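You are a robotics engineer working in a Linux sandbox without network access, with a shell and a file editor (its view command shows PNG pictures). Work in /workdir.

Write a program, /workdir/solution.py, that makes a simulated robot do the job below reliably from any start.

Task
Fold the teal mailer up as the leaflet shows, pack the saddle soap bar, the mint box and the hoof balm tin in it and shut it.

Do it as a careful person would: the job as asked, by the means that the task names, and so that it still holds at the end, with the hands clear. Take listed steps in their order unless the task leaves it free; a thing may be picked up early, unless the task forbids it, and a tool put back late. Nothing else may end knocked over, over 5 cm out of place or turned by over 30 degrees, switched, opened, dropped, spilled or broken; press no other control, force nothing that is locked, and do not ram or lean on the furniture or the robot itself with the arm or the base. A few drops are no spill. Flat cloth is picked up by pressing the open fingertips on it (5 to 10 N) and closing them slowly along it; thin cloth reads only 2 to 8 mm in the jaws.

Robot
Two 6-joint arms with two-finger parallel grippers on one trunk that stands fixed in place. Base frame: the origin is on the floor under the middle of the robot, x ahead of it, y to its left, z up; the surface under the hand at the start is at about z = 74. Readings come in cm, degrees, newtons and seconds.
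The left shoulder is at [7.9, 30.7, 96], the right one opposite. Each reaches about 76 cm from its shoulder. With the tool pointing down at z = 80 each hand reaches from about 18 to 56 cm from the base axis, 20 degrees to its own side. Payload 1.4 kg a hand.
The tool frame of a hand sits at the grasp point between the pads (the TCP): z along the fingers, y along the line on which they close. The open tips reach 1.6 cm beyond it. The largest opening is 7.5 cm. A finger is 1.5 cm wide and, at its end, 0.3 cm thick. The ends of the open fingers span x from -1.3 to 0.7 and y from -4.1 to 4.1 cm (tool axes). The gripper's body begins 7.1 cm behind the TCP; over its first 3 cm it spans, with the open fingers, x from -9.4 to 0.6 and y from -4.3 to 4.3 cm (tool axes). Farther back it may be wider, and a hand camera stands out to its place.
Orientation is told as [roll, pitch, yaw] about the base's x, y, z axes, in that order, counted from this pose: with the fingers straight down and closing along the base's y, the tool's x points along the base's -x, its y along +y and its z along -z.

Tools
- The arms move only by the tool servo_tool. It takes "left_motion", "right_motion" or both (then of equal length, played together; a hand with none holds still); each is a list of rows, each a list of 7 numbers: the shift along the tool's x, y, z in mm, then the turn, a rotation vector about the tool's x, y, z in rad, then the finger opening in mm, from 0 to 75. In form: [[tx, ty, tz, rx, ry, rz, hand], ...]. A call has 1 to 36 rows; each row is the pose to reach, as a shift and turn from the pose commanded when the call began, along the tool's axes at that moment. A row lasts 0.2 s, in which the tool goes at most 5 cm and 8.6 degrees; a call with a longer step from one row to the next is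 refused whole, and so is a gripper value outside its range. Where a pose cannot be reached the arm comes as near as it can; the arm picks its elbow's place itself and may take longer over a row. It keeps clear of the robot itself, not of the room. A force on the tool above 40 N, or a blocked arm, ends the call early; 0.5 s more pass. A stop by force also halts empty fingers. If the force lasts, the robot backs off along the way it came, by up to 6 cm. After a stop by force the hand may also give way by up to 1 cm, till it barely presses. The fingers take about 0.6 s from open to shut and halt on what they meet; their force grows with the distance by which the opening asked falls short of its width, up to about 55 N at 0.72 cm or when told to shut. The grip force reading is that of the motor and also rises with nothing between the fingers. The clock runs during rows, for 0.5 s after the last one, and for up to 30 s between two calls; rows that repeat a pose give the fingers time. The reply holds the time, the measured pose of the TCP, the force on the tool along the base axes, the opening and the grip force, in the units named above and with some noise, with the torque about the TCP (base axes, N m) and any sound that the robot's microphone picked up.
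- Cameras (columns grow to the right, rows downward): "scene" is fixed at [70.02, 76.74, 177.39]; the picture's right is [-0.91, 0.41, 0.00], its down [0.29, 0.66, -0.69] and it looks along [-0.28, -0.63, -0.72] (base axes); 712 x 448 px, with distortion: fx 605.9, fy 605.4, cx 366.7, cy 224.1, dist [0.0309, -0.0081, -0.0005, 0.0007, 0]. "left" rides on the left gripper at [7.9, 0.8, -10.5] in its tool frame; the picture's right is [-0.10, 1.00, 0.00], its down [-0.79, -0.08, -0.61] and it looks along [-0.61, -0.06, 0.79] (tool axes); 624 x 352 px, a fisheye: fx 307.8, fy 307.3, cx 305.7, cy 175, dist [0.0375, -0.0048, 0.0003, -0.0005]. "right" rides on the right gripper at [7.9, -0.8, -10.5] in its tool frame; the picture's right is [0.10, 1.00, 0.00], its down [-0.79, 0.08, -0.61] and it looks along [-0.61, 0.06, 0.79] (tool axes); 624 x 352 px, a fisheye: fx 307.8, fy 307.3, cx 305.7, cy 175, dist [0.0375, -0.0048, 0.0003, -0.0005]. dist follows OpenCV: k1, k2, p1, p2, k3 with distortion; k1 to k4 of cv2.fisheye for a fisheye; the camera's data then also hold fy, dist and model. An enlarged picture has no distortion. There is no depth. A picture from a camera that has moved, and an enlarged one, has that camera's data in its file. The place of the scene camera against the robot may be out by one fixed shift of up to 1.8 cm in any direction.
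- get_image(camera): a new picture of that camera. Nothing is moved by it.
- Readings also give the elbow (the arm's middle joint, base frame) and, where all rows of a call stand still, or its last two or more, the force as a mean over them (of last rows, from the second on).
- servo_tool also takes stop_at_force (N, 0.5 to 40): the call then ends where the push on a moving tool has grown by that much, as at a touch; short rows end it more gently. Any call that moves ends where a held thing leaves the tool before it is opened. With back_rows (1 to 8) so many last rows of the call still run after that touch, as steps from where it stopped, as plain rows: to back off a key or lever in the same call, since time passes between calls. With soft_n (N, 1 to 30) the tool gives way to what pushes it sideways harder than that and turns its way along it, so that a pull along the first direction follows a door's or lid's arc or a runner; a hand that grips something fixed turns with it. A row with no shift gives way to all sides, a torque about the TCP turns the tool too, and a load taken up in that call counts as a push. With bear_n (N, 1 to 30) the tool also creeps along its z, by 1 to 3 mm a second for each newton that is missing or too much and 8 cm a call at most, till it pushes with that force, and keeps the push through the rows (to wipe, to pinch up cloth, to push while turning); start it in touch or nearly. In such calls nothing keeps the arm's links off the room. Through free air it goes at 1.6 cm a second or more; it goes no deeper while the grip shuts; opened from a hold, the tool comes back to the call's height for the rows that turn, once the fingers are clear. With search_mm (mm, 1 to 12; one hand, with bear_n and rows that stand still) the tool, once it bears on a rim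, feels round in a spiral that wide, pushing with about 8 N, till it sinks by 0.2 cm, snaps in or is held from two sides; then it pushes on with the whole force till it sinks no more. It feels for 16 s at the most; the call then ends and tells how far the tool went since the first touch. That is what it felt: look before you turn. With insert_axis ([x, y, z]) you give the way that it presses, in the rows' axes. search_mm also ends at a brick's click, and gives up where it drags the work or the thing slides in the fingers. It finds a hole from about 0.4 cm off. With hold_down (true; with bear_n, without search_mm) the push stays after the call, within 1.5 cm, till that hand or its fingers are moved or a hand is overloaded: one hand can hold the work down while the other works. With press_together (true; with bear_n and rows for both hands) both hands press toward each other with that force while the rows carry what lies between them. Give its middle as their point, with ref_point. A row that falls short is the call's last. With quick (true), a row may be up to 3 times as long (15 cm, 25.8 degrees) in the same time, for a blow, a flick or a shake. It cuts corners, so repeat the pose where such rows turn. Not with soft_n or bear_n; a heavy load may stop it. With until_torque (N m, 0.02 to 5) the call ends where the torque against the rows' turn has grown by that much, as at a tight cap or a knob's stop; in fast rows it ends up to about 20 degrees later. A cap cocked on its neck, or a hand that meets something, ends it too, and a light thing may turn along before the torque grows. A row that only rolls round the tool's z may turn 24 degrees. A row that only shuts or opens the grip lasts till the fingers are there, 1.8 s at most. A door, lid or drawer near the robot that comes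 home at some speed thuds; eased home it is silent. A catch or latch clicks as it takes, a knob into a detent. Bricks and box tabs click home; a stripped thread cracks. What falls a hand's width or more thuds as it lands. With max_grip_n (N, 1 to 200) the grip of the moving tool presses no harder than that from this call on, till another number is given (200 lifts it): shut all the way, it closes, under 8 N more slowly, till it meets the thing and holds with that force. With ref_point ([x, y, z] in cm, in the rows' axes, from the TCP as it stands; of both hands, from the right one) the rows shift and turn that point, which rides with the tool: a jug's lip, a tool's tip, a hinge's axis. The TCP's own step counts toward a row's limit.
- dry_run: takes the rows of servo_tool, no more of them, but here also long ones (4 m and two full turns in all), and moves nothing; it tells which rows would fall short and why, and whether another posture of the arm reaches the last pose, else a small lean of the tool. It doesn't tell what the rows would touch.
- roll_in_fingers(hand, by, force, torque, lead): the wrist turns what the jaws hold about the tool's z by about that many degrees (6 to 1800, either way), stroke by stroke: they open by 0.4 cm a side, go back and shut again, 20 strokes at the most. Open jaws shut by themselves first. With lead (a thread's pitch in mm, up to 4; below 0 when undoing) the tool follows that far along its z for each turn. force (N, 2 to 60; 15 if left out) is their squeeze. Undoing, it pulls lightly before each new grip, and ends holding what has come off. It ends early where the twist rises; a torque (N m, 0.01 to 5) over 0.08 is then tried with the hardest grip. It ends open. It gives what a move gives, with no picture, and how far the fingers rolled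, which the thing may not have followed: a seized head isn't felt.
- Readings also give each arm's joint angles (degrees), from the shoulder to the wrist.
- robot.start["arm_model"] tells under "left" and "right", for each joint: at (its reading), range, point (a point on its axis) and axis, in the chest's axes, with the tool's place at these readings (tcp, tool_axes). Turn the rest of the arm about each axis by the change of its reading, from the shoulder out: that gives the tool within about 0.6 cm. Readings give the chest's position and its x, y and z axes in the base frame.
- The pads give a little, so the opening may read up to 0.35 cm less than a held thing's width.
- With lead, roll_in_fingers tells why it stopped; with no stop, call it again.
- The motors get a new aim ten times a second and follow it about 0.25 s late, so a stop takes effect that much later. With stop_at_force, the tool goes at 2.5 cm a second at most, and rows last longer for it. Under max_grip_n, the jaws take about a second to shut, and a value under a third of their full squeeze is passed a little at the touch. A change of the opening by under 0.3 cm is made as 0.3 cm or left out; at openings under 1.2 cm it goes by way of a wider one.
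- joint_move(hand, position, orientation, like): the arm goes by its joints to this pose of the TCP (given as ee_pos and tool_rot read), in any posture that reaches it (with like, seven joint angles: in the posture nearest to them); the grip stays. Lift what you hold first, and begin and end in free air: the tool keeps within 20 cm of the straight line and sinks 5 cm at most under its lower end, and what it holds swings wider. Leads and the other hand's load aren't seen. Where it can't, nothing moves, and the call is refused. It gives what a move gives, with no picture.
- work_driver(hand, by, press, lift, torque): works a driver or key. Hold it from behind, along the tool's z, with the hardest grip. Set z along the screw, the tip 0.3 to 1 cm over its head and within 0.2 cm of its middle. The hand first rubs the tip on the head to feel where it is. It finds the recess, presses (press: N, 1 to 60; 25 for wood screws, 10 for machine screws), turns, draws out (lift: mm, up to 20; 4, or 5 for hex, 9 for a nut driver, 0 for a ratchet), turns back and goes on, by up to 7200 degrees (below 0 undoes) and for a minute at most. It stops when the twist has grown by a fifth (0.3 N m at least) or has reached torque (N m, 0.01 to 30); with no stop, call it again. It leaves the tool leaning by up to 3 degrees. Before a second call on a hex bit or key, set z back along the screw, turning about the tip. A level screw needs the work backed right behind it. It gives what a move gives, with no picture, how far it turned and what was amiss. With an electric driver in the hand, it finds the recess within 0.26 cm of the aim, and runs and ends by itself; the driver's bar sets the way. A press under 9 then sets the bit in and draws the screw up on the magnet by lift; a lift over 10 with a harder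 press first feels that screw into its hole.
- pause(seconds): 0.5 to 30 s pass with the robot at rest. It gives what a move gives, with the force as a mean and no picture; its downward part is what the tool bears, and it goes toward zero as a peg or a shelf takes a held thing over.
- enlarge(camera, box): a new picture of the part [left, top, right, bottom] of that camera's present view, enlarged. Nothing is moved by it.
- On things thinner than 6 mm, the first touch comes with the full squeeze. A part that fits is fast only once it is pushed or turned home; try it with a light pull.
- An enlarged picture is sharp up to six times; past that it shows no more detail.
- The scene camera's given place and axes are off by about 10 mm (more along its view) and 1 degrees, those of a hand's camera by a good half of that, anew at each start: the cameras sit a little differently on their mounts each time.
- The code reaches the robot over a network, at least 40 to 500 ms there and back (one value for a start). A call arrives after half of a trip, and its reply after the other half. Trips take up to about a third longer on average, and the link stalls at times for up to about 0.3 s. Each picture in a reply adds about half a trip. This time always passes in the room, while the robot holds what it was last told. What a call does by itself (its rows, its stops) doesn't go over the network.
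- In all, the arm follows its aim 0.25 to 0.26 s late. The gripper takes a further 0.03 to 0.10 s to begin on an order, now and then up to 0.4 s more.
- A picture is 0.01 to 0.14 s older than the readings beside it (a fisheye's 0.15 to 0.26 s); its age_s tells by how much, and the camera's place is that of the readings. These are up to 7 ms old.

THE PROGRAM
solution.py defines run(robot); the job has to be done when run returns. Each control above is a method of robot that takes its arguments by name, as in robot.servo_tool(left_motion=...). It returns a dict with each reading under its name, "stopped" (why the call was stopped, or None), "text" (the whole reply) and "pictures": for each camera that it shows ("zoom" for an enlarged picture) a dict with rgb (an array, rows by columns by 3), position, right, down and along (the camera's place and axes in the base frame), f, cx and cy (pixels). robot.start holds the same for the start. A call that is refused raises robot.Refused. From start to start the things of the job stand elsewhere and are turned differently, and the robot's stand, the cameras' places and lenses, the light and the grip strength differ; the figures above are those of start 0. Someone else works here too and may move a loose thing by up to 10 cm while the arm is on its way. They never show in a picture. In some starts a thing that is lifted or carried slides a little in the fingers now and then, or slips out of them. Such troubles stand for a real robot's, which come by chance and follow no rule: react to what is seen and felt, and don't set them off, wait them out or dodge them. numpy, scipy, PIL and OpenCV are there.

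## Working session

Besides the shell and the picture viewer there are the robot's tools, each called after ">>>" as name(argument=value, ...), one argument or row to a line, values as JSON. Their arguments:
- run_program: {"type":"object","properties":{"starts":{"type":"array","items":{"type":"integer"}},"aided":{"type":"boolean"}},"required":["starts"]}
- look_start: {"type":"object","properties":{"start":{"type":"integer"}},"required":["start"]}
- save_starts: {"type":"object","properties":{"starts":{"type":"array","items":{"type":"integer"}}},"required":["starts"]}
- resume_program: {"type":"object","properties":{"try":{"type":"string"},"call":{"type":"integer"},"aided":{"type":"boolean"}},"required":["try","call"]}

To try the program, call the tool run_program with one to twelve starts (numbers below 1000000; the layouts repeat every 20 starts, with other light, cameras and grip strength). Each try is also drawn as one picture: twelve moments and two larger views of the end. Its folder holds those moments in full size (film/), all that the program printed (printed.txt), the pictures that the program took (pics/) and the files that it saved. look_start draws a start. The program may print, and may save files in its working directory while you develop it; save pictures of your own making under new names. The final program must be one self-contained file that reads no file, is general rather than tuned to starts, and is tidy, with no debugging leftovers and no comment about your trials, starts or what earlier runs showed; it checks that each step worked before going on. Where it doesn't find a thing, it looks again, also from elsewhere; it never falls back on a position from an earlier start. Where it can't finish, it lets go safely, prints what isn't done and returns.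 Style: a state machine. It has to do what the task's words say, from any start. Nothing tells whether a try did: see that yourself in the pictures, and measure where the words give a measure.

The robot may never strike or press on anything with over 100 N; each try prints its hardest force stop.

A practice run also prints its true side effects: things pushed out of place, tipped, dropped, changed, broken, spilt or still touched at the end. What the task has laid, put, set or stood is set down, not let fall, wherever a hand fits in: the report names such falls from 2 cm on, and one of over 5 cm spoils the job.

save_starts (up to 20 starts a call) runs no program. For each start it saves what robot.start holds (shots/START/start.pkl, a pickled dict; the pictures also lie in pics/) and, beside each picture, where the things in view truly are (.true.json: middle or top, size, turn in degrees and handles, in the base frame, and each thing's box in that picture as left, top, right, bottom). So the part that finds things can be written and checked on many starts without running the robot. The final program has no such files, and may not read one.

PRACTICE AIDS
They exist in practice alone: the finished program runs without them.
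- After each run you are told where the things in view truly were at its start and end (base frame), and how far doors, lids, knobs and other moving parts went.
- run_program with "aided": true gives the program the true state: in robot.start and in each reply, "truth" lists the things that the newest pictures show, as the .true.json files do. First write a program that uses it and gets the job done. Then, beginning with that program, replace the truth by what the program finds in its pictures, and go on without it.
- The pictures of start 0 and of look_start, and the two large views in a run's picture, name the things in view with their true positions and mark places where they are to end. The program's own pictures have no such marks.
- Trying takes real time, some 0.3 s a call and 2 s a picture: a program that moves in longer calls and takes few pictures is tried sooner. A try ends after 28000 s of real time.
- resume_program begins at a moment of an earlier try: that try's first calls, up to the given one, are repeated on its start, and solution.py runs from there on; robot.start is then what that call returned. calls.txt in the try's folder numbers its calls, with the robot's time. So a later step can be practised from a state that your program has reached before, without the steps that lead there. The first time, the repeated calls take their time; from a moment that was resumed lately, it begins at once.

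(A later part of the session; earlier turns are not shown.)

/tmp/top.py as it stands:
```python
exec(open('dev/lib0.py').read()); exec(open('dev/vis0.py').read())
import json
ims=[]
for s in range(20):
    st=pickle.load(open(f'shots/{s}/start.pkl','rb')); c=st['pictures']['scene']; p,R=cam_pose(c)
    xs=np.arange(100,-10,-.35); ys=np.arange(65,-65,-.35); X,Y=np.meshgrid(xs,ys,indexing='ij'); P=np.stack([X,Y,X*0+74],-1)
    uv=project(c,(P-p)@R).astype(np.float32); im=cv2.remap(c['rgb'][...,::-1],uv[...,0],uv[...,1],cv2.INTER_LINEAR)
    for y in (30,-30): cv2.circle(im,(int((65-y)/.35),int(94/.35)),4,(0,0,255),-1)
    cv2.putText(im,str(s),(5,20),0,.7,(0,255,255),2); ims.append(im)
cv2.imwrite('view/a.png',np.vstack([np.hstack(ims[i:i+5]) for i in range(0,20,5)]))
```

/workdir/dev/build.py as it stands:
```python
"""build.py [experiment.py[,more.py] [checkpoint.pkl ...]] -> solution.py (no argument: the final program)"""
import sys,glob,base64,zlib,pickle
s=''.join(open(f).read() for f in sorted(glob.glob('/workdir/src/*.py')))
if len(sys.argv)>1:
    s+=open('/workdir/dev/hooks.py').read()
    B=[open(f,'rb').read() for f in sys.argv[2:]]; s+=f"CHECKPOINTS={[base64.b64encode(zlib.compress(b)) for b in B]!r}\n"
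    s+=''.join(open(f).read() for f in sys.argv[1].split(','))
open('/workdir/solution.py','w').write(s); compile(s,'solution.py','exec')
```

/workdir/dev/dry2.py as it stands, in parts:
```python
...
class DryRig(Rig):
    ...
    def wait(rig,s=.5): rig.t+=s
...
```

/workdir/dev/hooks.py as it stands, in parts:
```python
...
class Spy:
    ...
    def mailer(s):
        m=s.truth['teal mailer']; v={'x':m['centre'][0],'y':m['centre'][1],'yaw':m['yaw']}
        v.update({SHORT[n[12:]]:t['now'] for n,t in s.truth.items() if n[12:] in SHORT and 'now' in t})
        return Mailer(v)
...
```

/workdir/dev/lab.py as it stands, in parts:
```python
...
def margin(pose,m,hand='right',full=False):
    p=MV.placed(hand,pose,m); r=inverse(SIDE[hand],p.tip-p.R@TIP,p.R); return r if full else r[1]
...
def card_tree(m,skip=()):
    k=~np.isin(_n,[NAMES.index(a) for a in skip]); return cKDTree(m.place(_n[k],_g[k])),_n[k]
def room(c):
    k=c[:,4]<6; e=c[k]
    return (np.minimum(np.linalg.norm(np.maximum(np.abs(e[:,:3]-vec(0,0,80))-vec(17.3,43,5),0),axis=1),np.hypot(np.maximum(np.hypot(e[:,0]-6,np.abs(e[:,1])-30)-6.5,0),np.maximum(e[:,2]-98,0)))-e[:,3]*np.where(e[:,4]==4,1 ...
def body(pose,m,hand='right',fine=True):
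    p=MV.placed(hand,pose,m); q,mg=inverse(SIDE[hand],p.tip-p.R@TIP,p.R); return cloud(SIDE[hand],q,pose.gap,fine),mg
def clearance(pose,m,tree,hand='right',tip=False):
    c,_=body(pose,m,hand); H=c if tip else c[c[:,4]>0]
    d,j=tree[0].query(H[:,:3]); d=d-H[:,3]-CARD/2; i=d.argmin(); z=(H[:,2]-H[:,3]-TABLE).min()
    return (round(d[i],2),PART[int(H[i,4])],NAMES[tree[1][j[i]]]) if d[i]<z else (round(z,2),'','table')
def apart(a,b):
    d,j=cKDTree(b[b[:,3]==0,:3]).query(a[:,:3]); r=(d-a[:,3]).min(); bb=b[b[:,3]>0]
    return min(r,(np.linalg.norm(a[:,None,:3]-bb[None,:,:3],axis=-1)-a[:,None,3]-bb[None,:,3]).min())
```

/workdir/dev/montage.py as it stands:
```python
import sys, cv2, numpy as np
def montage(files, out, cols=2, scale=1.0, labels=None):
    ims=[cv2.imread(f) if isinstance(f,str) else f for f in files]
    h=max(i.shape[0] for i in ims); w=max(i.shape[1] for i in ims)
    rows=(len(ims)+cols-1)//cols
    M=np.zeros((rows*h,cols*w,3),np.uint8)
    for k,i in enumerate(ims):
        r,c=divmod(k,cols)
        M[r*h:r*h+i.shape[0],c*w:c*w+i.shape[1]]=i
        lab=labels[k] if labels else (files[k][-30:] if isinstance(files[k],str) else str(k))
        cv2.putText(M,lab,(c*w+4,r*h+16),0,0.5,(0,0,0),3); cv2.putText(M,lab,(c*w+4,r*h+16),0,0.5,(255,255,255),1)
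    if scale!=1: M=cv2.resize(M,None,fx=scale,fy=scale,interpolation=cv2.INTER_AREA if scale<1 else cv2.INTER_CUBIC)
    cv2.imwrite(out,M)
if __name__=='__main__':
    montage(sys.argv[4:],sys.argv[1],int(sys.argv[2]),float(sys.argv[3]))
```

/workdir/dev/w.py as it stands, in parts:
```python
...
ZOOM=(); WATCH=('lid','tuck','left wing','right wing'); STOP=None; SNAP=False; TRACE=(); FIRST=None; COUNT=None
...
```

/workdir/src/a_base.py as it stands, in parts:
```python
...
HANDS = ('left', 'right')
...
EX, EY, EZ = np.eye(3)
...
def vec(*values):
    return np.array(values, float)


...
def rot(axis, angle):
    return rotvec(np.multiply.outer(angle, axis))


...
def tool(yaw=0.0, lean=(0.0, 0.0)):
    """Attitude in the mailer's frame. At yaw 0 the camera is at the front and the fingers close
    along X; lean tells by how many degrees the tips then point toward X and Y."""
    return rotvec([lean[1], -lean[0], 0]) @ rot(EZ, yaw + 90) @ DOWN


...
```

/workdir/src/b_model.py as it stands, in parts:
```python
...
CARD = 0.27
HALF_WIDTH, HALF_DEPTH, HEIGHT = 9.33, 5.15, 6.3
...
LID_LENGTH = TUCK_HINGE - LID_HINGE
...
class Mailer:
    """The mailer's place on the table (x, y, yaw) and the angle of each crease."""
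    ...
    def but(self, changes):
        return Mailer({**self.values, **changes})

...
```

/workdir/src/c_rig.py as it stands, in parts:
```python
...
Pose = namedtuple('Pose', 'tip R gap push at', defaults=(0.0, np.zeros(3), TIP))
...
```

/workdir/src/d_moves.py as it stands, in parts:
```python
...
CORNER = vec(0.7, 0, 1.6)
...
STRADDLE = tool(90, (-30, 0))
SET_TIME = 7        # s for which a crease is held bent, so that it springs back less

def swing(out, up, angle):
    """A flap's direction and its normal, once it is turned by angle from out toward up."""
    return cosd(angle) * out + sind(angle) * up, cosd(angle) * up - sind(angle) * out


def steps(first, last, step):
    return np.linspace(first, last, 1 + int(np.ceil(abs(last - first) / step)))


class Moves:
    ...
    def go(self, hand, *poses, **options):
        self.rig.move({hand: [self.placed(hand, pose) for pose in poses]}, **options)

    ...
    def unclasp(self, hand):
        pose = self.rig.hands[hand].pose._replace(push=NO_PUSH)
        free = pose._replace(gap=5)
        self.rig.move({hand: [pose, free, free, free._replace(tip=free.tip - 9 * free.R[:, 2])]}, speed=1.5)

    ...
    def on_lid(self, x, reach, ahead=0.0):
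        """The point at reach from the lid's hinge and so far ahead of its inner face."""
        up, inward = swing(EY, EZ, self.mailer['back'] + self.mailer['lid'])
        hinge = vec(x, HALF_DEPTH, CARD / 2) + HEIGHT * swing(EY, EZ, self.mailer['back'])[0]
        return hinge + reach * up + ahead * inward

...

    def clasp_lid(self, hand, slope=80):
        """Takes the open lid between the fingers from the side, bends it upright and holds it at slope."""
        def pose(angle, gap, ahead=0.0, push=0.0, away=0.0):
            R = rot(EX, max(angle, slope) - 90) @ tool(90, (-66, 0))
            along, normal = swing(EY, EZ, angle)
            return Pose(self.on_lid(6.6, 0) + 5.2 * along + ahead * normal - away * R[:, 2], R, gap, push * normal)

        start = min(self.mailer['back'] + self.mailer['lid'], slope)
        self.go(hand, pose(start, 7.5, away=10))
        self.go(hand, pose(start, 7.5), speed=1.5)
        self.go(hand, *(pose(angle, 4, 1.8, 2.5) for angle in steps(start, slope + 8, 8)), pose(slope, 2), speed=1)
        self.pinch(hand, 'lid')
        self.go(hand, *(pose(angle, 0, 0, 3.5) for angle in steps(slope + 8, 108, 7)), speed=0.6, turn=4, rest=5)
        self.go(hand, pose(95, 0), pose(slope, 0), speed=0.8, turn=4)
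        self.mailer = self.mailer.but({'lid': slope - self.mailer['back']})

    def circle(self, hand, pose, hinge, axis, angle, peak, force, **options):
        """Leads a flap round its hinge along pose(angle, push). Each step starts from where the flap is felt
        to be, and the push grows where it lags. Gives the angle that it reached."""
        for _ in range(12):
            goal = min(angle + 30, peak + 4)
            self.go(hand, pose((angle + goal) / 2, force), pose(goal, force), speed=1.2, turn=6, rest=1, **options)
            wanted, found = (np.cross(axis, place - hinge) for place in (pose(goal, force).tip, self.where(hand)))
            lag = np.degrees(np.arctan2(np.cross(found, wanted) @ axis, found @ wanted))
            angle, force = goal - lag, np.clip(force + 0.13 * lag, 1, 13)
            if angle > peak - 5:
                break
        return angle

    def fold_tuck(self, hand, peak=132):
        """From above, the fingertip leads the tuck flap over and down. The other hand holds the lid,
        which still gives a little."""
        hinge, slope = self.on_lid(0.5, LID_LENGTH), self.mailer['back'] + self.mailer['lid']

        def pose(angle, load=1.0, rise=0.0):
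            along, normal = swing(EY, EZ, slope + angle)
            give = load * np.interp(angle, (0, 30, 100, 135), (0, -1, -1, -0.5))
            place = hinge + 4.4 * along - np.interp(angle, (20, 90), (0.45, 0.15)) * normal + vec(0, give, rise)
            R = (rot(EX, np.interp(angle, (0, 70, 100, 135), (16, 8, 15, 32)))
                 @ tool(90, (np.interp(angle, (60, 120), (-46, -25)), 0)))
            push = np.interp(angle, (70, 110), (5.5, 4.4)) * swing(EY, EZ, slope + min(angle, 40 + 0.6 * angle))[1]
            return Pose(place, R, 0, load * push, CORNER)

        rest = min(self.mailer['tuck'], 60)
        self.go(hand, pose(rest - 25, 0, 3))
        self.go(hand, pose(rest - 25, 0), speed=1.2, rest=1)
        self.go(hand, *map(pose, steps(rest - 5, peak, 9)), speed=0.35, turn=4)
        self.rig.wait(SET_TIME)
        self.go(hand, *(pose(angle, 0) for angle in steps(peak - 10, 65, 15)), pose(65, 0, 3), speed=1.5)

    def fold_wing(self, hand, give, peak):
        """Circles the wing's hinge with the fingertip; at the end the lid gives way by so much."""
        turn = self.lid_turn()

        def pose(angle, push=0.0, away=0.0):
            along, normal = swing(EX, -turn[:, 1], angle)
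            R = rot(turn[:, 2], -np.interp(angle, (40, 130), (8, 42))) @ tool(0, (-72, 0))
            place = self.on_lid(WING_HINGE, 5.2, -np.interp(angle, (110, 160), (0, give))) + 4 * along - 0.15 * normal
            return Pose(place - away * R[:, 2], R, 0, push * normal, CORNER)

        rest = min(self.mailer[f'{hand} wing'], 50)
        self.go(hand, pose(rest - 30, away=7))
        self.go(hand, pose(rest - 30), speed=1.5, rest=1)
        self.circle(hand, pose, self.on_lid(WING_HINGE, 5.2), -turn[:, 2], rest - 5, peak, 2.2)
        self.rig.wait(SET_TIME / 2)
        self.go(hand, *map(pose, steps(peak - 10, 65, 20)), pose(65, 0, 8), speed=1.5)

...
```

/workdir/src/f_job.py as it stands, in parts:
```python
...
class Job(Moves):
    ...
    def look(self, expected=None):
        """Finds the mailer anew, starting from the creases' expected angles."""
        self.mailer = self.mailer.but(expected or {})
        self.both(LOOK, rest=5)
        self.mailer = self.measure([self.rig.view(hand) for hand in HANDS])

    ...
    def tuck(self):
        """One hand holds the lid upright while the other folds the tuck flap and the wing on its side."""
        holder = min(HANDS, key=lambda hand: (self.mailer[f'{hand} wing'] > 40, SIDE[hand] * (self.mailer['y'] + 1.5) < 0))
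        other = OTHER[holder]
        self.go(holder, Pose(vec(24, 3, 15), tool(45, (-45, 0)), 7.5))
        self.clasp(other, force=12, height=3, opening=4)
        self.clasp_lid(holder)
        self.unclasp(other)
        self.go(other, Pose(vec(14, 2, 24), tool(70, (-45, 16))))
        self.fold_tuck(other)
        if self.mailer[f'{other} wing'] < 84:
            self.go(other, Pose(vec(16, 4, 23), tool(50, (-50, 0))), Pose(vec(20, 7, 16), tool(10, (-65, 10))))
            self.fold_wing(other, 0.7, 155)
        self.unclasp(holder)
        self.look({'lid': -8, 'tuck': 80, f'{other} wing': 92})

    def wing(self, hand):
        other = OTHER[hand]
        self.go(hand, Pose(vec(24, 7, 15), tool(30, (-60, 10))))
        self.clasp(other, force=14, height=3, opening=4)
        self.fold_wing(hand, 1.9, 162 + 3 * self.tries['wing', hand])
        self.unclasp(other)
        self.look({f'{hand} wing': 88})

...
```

```bash
cd /workdir && export OMP_NUM_THREADS=1 && cat > /tmp/tk.py <<'E'
exec(open('/workdir/dev/lab.py').read())
BOX={'front':90,'back':90,**{f'{h} {p}':90 for h in HANDS for p in('outer','top','inner','front ear','back ear')}}
def holder(slope,lean=66):
    return Pose(vec(6.6,HALF_DEPTH,HEIGHT+CARD/2)+5.2*swing(EY,EZ,slope)[0],rot(EX,slope-90)@tool(90,(-lean,0)),.25)
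def pinch(slope,tuck,phi,x,r=2.2,gap=.25,away=0):
    R=rot(EX,slope+tuck-90)@tool(90,(-phi,0))
    return Pose(vec(x,HALF_DEPTH,HEIGHT+CARD/2)+LID_LENGTH*swing(EY,EZ,slope)[0]+r*swing(EY,EZ,slope+tuck)[0]-away*R[:,2],R,gap)
for mx,my in((38.5,0),(40.5,-2),(37,2)):
  print('box',mx,my)
  for phi in (30,40,50):
    for x in (1,):
      out=[]
      for slope,tuck,gap,away in((88,0,5,5),(88,0,5,0),(85,40,.25,0),(75,90,.25,0),(70,120,.25,0),(65,135,.25,0),(58,140,.25,0),(70,140,.25,0),(80,80,4,5)):
        m=Mailer({'x':mx,'y':my,'yaw':-90,**BOX,'lid':slope-90,'tuck':tuck,'right wing':10})
        p=pinch(slope,tuck,phi,x,gap=gap,away=away); c,mg=body(p,m,'left'); h,mh=body(holder(slope),m,'right')
        cl=clearance(p,m,card_tree(m,['tuck']),'left')
        out.append(f"{slope}/{tuck}: r{mg:.0f} h{mh:.0f} c{cl[0]:.1f}{cl[1][:1]}/{cl[2][:6]} p{room(c):.0f} a{apart(c,h):.0f}")
      print(' phi',phi,'x',x,' | '.join(out))
E
python3 /tmp/tk.py
```

```text
box 38.5 0
 phi 30 x 1 88/0: r12 h25 c8.1f/lid p27 a13 | 88/0: r17 h25 c4.2f/lid p25 a10 | 85/40: r61 h24 c3.4f/lid p21 a9 | 75/90: r24 h22 c3.2f/lid p9 a8 | 70/120: r-24 h21 c2.4f/lid p1 a7 | 65/135: r-35 h20 c-0.0b/front p2 a7 | 58/140: r-32 h18 c0.1m/front p3 a7 | 70/140: r-44 h21 c-1.9m/front p3 a7 | 80/80: r23 h23 c7.8f/lid p10 a12
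 phi 40 x 1 88/0: r23 h25 c7.4f/lid p27 a14 | 88/0: r27 h25 c4.0f/lid p25 a10 | 85/40: r54 h24 c3.1f/lid p21 a9 | 75/90: r18 h22 c3.0f/lid p9 a8 | 70/120: r-25 h21 c2.1f/lid p1 a7 | 65/135: r-35 h20 c0.0b/front p3 a7 | 58/140: r-32 h18 c0.0w/front p4 a7 | 70/140: r-43 h21 c-1.9m/front p4 a7 | 80/80: r18 h23 c7.0f/lid p8 a12
 phi 50 x 1 88/0: r34 h25 c6.6f/lid p26 a14 | 88/0: r38 h25 c3.8f/lid p25 a10 | 85/40: r49 h24 c2.8f/lid p20 a9 | 75/90: r14 h22 c2.7f/lid p9 a8 | 70/120: r-25 h21 c1.9f/lid p3 a7 | 65/135: r-33 h20 c0.0b/front p4 a7 | 58/140: r-30 h18 c0.5b/front p5 a7 | 70/140: r-41 h21 c-1.4m/left t p5 a7 | 80/80: r16 h23 c6.1f/lid p7 a12
box 40.5 -2
 phi 30 x 1 88/0: r3 h23 c8.1f/lid p29 a13 | 88/0: r8 h23 c4.2f/lid p27 a10 | 85/40: r61 h23 c3.4f/lid p23 a9 | 75/90: r27 h21 c3.2f/lid p10 a8 | 70/120: r-18 h20 c2.4f/lid p3 a7 | 65/135: r-29 h18 c-0.0b/front p4 a7 | 58/140: r-25 h8 c0.1m/front p5 a7 | 70/140: r-38 h20 c-1.9m/front p5 a7 | 80/80: r30 h22 c7.8f/lid p12 a12
 phi 40 x 1 88/0: r14 h23 c7.4f/lid p28 a14 | 88/0: r18 h23 c4.0f/lid p27 a10 | 85/40: r59 h23 c3.1f/lid p23 a9 | 75/90: r22 h21 c3.0f/lid p10 a8 | 70/120: r-19 h20 c2.1f/lid p3 a7 | 65/135: r-29 h18 c0.0b/front p5 a7 | 58/140: r-25 h8 c0.0w/front p6 a7 | 70/140: r-37 h20 c-1.9m/front p6 a7 | 80/80: r25 h22 c7.0f/lid p11 a12
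 phi 50 x 1 88/0: r26 h23 c6.6f/lid p28 a14 | 88/0: r29 h23 c3.8f/lid p27 a10 | 85/40: r56 h23 c2.8f/lid p23 a9 | 75/90: r18 h21 c2.7f/lid p10 a8 | 70/120: r-18 h20 c1.9f/lid p5 a7 | 65/135: r-27 h18 c0.0b/front p6 a7 | 58/140: r-24 h8 c0.5b/front p7 a7 | 70/140: r-35 h20 c-1.4m/left t p7 a7 | 80/80: r23 h22 c6.1f/lid p10 a12
box 37 2
 phi 30 x 1 88/0: r17 h26 c8.1f/lid p26 a13 | 88/0: r25 h26 c4.2f/lid p24 a10 | 85/40: r55 h25 c3.4f/lid p20 a9 | 75/90: r20 h22 c3.2f/lid p9 a8 | 70/120: r-30 h21 c2.4f/lid p-1 a7 | 65/135: r-41 h20 c-0.0b/front p1 a7 | 58/140: r-37 h18 c0.1m/front p2 a7 | 70/140: r-50 h21 c-1.9m/front p2 a7 | 80/80: r17 h24 c7.8f/lid p8 a12
 phi 40 x 1 88/0: r27 h26 c7.4f/lid p25 a14 | 88/0: r35 h26 c4.0f/lid p24 a10 | 85/40: r49 h25 c3.1f/lid p20 a9 | 75/90: r15 h22 c3.0f/lid p8 a8 | 70/120: r-31 h21 c2.1f/lid p-0 a7 | 65/135: r-41 h20 c0.0b/front p1 a7 | 58/140: r-38 h18 c0.0w/front p2 a7 | 70/140: r-49 h21 c-1.9m/front p2 a7 | 80/80: r13 h24 c7.0f/lid p6 a12
 phi 50 x 1 88/0: r36 h26 c6.6f/lid p25 a14 | 88/0: r43 h26 c3.8f/lid p24 a10 | 85/40: r44 h25 c2.8f/lid p18 a9 | 75/90: r10 h22 c2.7f/lid p8 a8 | 70/120: r-30 h21 c1.9f/lid p1 a7 | 65/135: r-39 h20 c0.0b/front p3 a7 | 58/140: r-36 h18 c0.5b/front p3 a7 | 70/140: r-47 h21 c-1.4m/left t p3 a7 | 80/80: r11 h24 c6.1f/lid p5 a12
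```

```bash
cd /workdir && export OMP_NUM_THREADS=1 && cat > /tmp/tk2.py <<'E'
exec(open('/tmp/tk.py').read().split('for mx,my')[0])
for mx,my in((38.5,0),(40.5,-2),(37,2)):
  print('box',mx,my)
  for slope in (60,52,45,40,35):
    line=f' slope {slope}: holder '+' '.join(f"{ln}:{margin(holder(slope,ln),M(mx,my),'right'):.0f}" for ln in (60,66,72,78))
    for phi in (30,45,60):
        best=None
        for tuck in range(90,160,3):
            m=Mailer({'x':mx,'y':my,'yaw':-90,**BOX,'lid':slope-90,'tuck':tuck,'right wing':10}); p=pinch(slope,tuck,phi,1); c,mg=body(p,m,'left')
            cl=clearance(p,m,card_tree(m,['tuck']),'left')
            if mg<4 or cl[0]<.8 or room(c)<1: why=f'r{mg:.0f} c{cl[0]:.1f}{cl[1][:1]}/{cl[2][:6]}'; break
            best=tuck
        line+=f' | phi{phi} tuck {best} ({why})'
    print(line)
E
python3 /tmp/tk2.py
```

```text
box 38.5 0
 slope 60: holder 60:15 66:19 72:14 78:9 | phi30 tuck 114 (r-1 c2.5f/lid) | phi45 tuck 111 (r-0 c2.2f/lid) | phi60 tuck 108 (r3 c1.9f/lid)
 slope 52: holder 60:-1 66:9 72:12 78:7 | phi30 tuck 120 (r3 c2.2f/lid) | phi45 tuck 117 (r3 c2.0f/lid) | phi60 tuck 117 (r2 c1.6f/lid)
 slope 45: holder 60:-20 66:-8 72:8 78:6 | phi30 tuck 126 (r4 c2.0f/lid) | phi45 tuck 126 (r-0 c1.7f/lid) | phi60 tuck 123 (r3 c1.4f/lid)
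 slope 40: holder 60:-24 66:-20 72:-4 78:6 | phi30 tuck 132 (r2 c1.7f/lid) | phi45 tuck 129 (r3 c1.5f/lid) | phi60 tuck 129 (r2 c1.2f/lid)
 slope 35: holder 60:-29 66:-26 72:-19 78:5 | phi30 tuck 138 (r-0 c1.4f/lid) | phi45 tuck 135 (r1 c1.3f/lid) | phi60 tuck 135 (r0 c0.7b/left w)
box 40.5 -2
 slope 60: holder 60:5 66:11 72:14 78:8 | phi30 tuck 117 (r-1 c2.4f/lid) | phi45 tuck 114 (r0 c2.1f/lid) | phi60 tuck 111 (r4 c1.9f/lid)
 slope 52: holder 60:-18 66:-8 72:5 78:8 | phi30 tuck 123 (r2 c2.1f/lid) | phi45 tuck 120 (r4 c1.9f/lid) | phi60 tuck 120 (r3 c1.6f/lid)
 slope 45: holder 60:-24 66:-22 72:-18 78:5 | phi30 tuck 132 (r-1 c1.7f/lid) | phi45 tuck 129 (r1 c1.5f/lid) | phi60 tuck 129 (r1 c1.2f/lid)
 slope 40: holder 60:-28 66:-26 72:-23 78:-12 | phi30 tuck 135 (r2 c1.5f/lid) | phi45 tuck 132 (r3 c1.4f/lid) | phi60 tuck 132 (r3 c1.1f/lid)
 slope 35: holder 60:-33 66:-31 72:-28 78:-21 | phi30 tuck 141 (r0 c1.2f/lid) | phi45 tuck 138 (r2 c1.1f/lid) | phi60 tuck 135 (r5 c0.7b/left w)
box 37 2
 slope 60: holder 60:22 66:19 72:14 78:10 | phi30 tuck 111 (r0 c2.6f/lid) | phi45 tuck 108 (r1 c2.3f/lid) | phi60 tuck 105 (r4 c2.0f/lid)
 slope 52: holder 60:9 66:17 72:12 78:8 | phi30 tuck 117 (r4 c2.4f/lid) | phi45 tuck 117 (r-1 c2.0f/lid) | phi60 tuck 114 (r2 c1.8f/lid)
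 slope 45: holder 60:-8 66:7 72:11 78:7 | phi30 tuck 126 (r-1 c2.0f/lid) | phi45 tuck 123 (r0 c1.8f/lid) | phi60 tuck 120 (r4 c1.6f/lid)
 slope 40: holder 60:-19 66:-4 72:10 78:6 | phi30 tuck 129 (r3 c1.8f/lid) | phi45 tuck 126 (r3 c1.7f/lid) | phi60 tuck 126 (r2 c1.3f/lid)
 slope 35: holder 60:-25 66:-19 72:5 78:5 | phi30 tuck 135 (r0 c1.5f/lid) | phi45 tuck 132 (r1 c1.4f/lid) | phi60 tuck 132 (r-0 c1.1f/lid)
```

```bash
cd /workdir && export OMP_NUM_THREADS=1 && python3 - <<'E'
p='src/d_moves.py'; s=open(p).read()
old=s[s.index("    def clasp_lid(self"):s.index("    def circle(self")]
new='''    def holding_lid(self, slope, gap=0.0, ahead=0.0, push=0.0, press=0.0, away=0.0):
        """The fingers astride the open lid's side, with the lid at that slope."""
        R = rot(EX, max(slope, HELD_SLOPE) - 90) @ tool(90, (-66, 0))
        along, normal = swing(EY, EZ, slope)
        return Pose(self.on_lid(6.6, 0) + 5.2 * along + ahead * normal - away * R[:, 2], R, gap, push * normal - press * along)

    def clasp_lid(self, hand):
        """Takes the open lid between the fingers from the side and holds it nearly upright."""
        start = min(self.mailer['back'] + self.mailer['lid'], HELD_SLOPE)
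        self.go(hand, self.holding_lid(start, 7.5, away=10))
        self.go(hand, self.holding_lid(start, 7.5), speed=1.5)
        self.go(hand, *(self.holding_lid(slope, 4, 1.8, 2.5) for slope in steps(start, HELD_SLOPE + 8, 8)),
                self.holding_lid(HELD_SLOPE, 2), speed=1)
        self.pinch(hand, 'lid')
        self.mailer = self.mailer.but({'lid': HELD_SLOPE - self.mailer['back']})

    def stand_lid(self, hand):
        """Presses the mailer down by the clasped lid and bends that past the upright, so that it stays standing."""
        self.go(hand, self.holding_lid(HELD_SLOPE, press=6), self.holding_lid(100, push=1, press=6), speed=0.6, turn=4, rest=8)
        self.go(hand, self.holding_lid(88, press=3), self.holding_lid(88), speed=0.8, turn=4)

'''
s=s.replace(old,new)
old=s[s.index("    def fold_tuck(self"):s.index("    def fold_wing(self")]
new='''    def fold_tuck(self, hand, peak):
        """The rear finger's pad leads the tuck flap over, then its tip bends it on and down. The other hand
        holds the lid, which still gives a little."""
        hinge, slope = self.on_lid(0.5, LID_LENGTH), self.mailer['back'] + self.mailer['lid']

        def pose(angle, push=0.0, behind=0.0, away=0.0):
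            along, normal = swing(EY, EZ, slope + angle)
            R = rot(EX, np.clip(slope + angle, 85, 158) - 90) @ tool(90, (-45, 0))
            place = hinge + 3.5 * along - (behind + CARD / 2) * normal + 0.16 * push * normal[1] * EY - away * R[:, 2]
            return Pose(place, R, 4.5, push * normal, CORNER - 2.25 * EY)

        rest = min(self.mailer['tuck'], 70)
        self.go(hand, pose(rest, 0, 2.1, 7))
        self.go(hand, pose(rest, 0, 2.1), speed=1.5, rest=1)
        self.go(hand, pose(rest), *(pose(angle, 5) for angle in steps(rest + 12, 85, 10)), speed=0.5, turn=4)
        self.circle(hand, pose, hinge, EX, 85, peak, 5)
        self.rig.wait(SET_TIME)
        self.go(hand, *map(pose, steps(peak - 10, 82, 15)), pose(82, 0, 1.5), pose(82, 0, 1.5, 7), speed=1.5)

'''
s=s.replace(old,new)
s=s.replace("SET_TIME = 7 ","HELD_SLOPE = 80     # of the lid while a hand holds it\nSET_TIME = 7 ")
open(p,'w').write(s)
p='src/f_job.py'; s=open(p).read()
old=s[s.index("        self.go(other, Pose(vec(14, 2, 24)"):s.index("    def wing(self")]
new='''        self.go(other, Pose(vec(12, 1, 24), tool(80, (-45, 12)), 4.5))
        self.fold_tuck(other, 135 + 4 * self.tries['tuck',])
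        self.go(other, Pose(vec(16, 1, 21), tool(50, (-55, 10))))
        if self.mailer[f'{other} wing'] < 84:
            self.go(other, Pose(vec(20, 7, 16), tool(10, (-65, 10))))
            self.fold_wing(other, 0.7, 155)
        self.stand_lid(holder)
        self.unclasp(holder)
        self.look({'lid': -4, 'tuck': 80, f'{other} wing': 92})

'''
s=s.replace(old,new); open(p,'w').write(s)
E
python3 dev/dry2.py 7 | sed -n '/ tuck/,$p'; python3 dev/dry2.py 1 | sed -n '/ tuck/,/wing/p'
```

```text
t674 tuck
   shut:878 card 0.1@0/4 lfinger/front
   clasp:902 card 0.1@0/6 lfinger/front
   unclasp:915 card 0.1@0/14 lfinger/front
   stand_lid:1181 card 0.0@6/17 rfinger/right wing
   unclasp:915 card 0.0@0/10 rfinger/right wing
t769 wing right
   shut:878 card 0.1@0/4 lfinger/front
   clasp:902 card 0.1@0/7 lfinger/front
   fold_wing:1231 card 0.0@0/17 rfinger/right wing
   unclasp:915 card 0.1@0/15 lfinger/front
t814 close
   lower_lid:1270 card -0.0@4/21 rfinger/tuck
   press_lid:1275 card -0.0@4/8 rbody/tuck
   let_go:919 card -0.0@0/7 rfinger/tuck
time 853
t768 tuck
   shut:878 card 0.1@0/4 lfinger/front
   clasp:902 card 0.1@0/6 lfinger/front
   unclasp:915 card 0.1@0/14 lfinger/front
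   stand_lid:1181 card 0.0@6/17 rfinger/right wing
```

```bash
cd /workdir && cat > dev/o.py <<'E'
TRACE=('fold_tuck','stand_lid','take_lid','lower_lid','press_lid'); SNAP='z'; ZOOM=((0,1,10),13); COUNT=6
E
python3 dev/build.py dev/w.py,dev/o.py runs/083_start2/ck_323.pkl runs/083_start7/ck_222.pkl
```

```text
(no output)
```

>>> resume_program(
  try="083_start2",
  call=323,
  aided=true,
)

```text
start 2: the program ran to its end; ended at 974 s after 85 calls; force stops 0; side effects: none; picture: runs/085_start2/film.png
truly, at the start (base frame, cm): teal mailer middle [34.2, 9.2, 74.1], turned -88.0 degrees; saddle soap bar middle [41.1, 51.0, 74.9], turned 147.0 degrees; teal mailer inside top [34.6, 9.2, 74.3], turned -88.0 degrees; mint box middle [48.9, 35.1, 74.8], turned 125.0 degrees; hoof balm tin middle [42.7, -18.8, 74.9], turned -44.0 degrees; teal mailer right front ear middle [26.5, -2.4, 74.1], turned to -0.0 degrees (shut 90.0, open 0.0); teal mailer right outer wall middle [34.7, -3.3, 74.1], turned to -0.0 degrees (shut 90.0, open 0.0); teal mailer front wall middle [26.0, 8.8, 74.1], turned to 0.0 degrees (shut 90.0, open 0.0); teal mailer right wall top middle [34.8, -6.8, 74.1], turned to -0.0 degrees (shut 90.0, open 0.0); teal mailer left inner wall middle [33.5, 28.5, 74.1], turned to -0.0 degrees (shut 90.0, open 0.0); teal mailer left wall top middle [33.6, 25.1, 74.1], turned to -0.0 degrees (shut 90.0, open 0.0); teal mailer right inner wall middle [35.0, -10.2, 74.1], turned to -0.0 degrees (shut 90.0, open 0.0); teal mailer left outer wall middle [33.8, 21.6, 74.1], turned to -0.0 degrees (shut 90.0, open 0.0); teal mailer left front ear middle [25.7, 20.1, 74.1], turned to -0.0 degrees (shut 90.0, open 0.0); teal mailer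 right back ear middle [42.8, -1.8, 74.1], turned to 0.0 degrees (shut 90.0, open 0.0); teal mailer left back ear middle [42.0, 20.7, 74.1], turned to 0.0 degrees (shut 90.0, open 0.0)
truly, at the end (base frame, cm): teal mailer left wall top middle [39.7, 8.4, 80.5], turned to 80.1 degrees (shut 90.0, open 0.0); teal mailer right wall top middle [40.2, -9.6, 80.5], turned to 83.6 degrees (shut 90.0, open 0.0); teal mailer right front ear middle [37.2, -9.7, 77.2], turned to 89.5 degrees (shut 90.0, open 0.0); teal mailer right lid wing middle [40.3, -8.8, 77.9], turned to 89.1 degrees (shut 90.0, open 0.0); teal mailer left outer wall middle [39.7, 8.7, 77.3], turned to 89.6 degrees (shut 90.0, open 0.0); teal mailer left lid wing middle [39.9, 7.3, 77.9], turned to 97.5 degrees (shut 90.0, open 0.0); teal mailer right outer wall middle [40.2, -9.9, 77.3], turned to 89.6 degrees (shut 90.0, open 0.0); teal mailer left inner wall middle [39.7, 8.0, 77.5], turned to 99.2 degrees (shut 90.0, open 0.0); teal mailer right inner wall middle [40.1, -9.2, 77.5], turned to 95.7 degrees (shut 90.0, open 0.0); teal mailer lid middle [40.0, -0.6, 80.2], turned to 91.4 degrees (shut 90.0, open 0.0); teal mailer front wall middle [34.7, -0.7, 77.3], turned to 89.2 degrees (shut 90.0, open 0.0); mailer leaflet middle [74.1, 5.2, 87.3], turned -98.0 degrees
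truly, parts that move: teal mailer right front ear turns from 90 (shut) to 0 (open) degrees: -0 at the start, -0 to 89.5 on the way, 89.5 at the end; teal mailer right outer wall turns from 90 (shut) to 0 (open) degrees: -0 at the start, -0 to 89.6 on the way, 89.6 at the end; teal mailer front wall turns from 90 (shut) to 0 (open) degrees: 0 at the start, 0 to 90.2 on the way, 89.2 at the end; teal mailer right wall top turns from 90 (shut) to 0 (open) degrees: -0 at the start, -0 to 83.6 on the way, 83.6 at the end; teal mailer left inner wall turns from 90 (shut) to 0 (open) degrees: -0 at the start, -0 to 99.3 on the way, 99.2 at the end; teal mailer left wall top turns from 90 (shut) to 0 (open) degrees: -0 at the start, -0 to 80.1 on the way, 80.1 at the end; teal mailer right inner wall turns from 90 (shut) to 0 (open) degrees: -0 at the start, -0 to 98.7 on the way, 95.7 at the end; teal mailer left outer wall turns from 90 (shut) to 0 (open) degrees: -0 at the start, -0 to 89.6 on the way, 89.6 at the end
```

```bash
cd /workdir && d=$(ls -d runs/* | tail -1) && cat $d/log.txt && python3 dev/montage.py view/a.png 5 0.5 $(ls $d/pics/*_zoom.png | head -25)
```

```text
323 t795 tuck
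    335 fold_tuck l tip=[ 4.8  9.2 25.5] e=[-0.2  1.2  0.6] dR=[ 3. -1.  0.] g=4.43
        M(39.1,-0.4,74.2,-90) rw=2 lid=-10 tuck=0 lw=1
    337 fold_tuck l tip=[-0.   7.4 20.1] e=[-0.  -0.2  0.1] dR=[-0.  0. -0.] g=4.43
        M(39.1,-0.4,74.1,-90) rw=2 tuck=0 lid=-10 lw=1
    339 fold_tuck l tip=[ 0.3  1.7 14.4] e=[ 0.3 -0.3 -1. ] dR=[-2.  2.  0.] g=4.46
        M(38.4,-0.3,74.2,-88) rw=3 tuck=97 lid=-10 lw=1
    341 circle l tip=[ 0.3  2.2 12.7] e=[ 0.3 -0.2 -0.9] dR=[-1.  2.  0.] g=4.43
        M(38.5,-0.3,74.1,-88) rw=3 tuck=128 lid=-10 lw=1
    343 circle l tip=[-0.1  3.2 12.3] e=[-0.1 -0.   0.1] dR=[0. 0. 0.] g=4.43
        M(39.1,-0.6,74.2,-90) rw=2 tuck=138 lid=-9 lw=1
    346 fold_tuck l tip=[ 4.8 -1.7 19.6] e=[-0.2  0.1  0.7] dR=[ 1. -1. -0.] g=4.43
        M(39.1,-0.6,74.1,-90) rw=2 lid=-9 tuck=82 lw=1
    360 stand_lid r tip=[ 7.1  4.1 11.3] e=[ 0.5 -0.1 -0.2] dR=[-0. -0. -1.] g=0.22
        M(39.0,-0.5,74.1,-91) rw=1 lid=10 tuck=82 lw=98
    362 stand_lid r tip=[ 6.8  5.5 11.7] e=[0.2 0.1 0. ] dR=[-1.  0. -1.] g=0.22
        M(39.0,-0.4,74.2,-91) rw=1 lid=-2 tuck=82 lw=98
  saw a0.76 M(39.7,-0.6,-91) front=89 back=91 lid=-7 tuck=83 lfe=90 lbe=90 lw=98 lo=90 lt=90 li=90 rfe=90 rbe=90 rw=7 ro=90 rt=90 ri=90 | [ 0.1  -0.17  0.81] lt+10 li-9 rt+9 ri-9
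367 t885 wing right
  saw a0.73 M(39.8,-0.6,-90) front=89 back=91 lid=-18 tuck=84 lfe=90 lbe=90 lw=99 lo=90 lt=90 li=90 rfe=90 rbe=90 rw=83 ro=90 rt=90 ri=90 | [ 0.08 -0.07  0.28] lt+10 li-9 rt+9 ri-9
385 t930 close
    388 take_lid r tip=[-0.1  8.1 21.4] e=[-0.1  0.   0.1] dR=[0. 0. 0.] g=5.98
        M(39.1,-0.5,74.1,-90) tuck=82 lid=-16 rw=82 lw=98
    390 take_lid r tip=[ 0.1  7.8 18.1] e=[ 0.2 -0.2 -0.2] dR=[-0. -1.  0.] g=5.98
        M(39.1,-0.5,74.1,-90) tuck=89 lid=-16 rw=82 lw=98
    392 take_lid r tip=[ 0.1  0.9 13.2] e=[0.1 0.1 0.2] dR=[ 0.  0. -0.] g=3.75
        M(39.4,-0.5,74.1,-89) tuck=116 lid=24 rw=83 lw=98
   ! 394 stopped in row 4 (right hand): the held thing left the tool; the commanded pose is now the measured one ['stopped in row 4 (right hand): the held thing left the tool; the commanded pose is now the measured one']
    395 take_lid r tip=[-0.   0.1 12.8] e=[ 0.  -0.6  0.2] dR=[-1.  0.  0.] g=2.73
        M(39.9,-0.5,74.1,-89) tuck=116 lid=37 rw=88 lw=98
    397 lower_lid r tip=[ 0.4 -3.4  7. ] e=[ 0.4 -1.3 -1.5] dR=[-3. -2.  1.] g=2.73
        M(39.9,-0.5,74.1,-89) tuck=98 lid=81 rw=89 lw=98
    399 lower_lid r tip=[ 0.6 -3.7  8.5] e=[ 0.6 -0.  -0.8] dR=[-0. -2. -1.] g=4.84
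        M(39.9,-0.6,74.1,-89) tuck=99 lid=79 rw=89 lw=98
    401 press_lid r tip=[ 0.7 -4.1  6.9] e=[ 0.8 -0.1 -0.5] dR=[-1. -2. -1.] g=5.12
        M(39.9,-0.6,74.1,-89) lid=92 tuck=88 rw=89 lw=98
    404 let_go r tip=[-0.5 -3.5 12.7] e=[-0.4  0.5  0.4] dR=[ 2.  1. -0.] g=5.12
        M(39.9,-0.6,74.1,-89) lid=91 tuck=88 rw=89 lw=98
  saw a0.85 M(40.6,-0.8,-89) front=89 back=92 lid=88 tuck=110 lfe=90 lbe=90 lw=90 lo=90 lt=90 li=90 rfe=90 rbe=90 rw=90 ro=90 rt=90 ri=90 | [ 0.1  -0.09  0.75] tuck+22 lw-8 lt+10 li-9 rt+6 ri-6
end 408 t974
```

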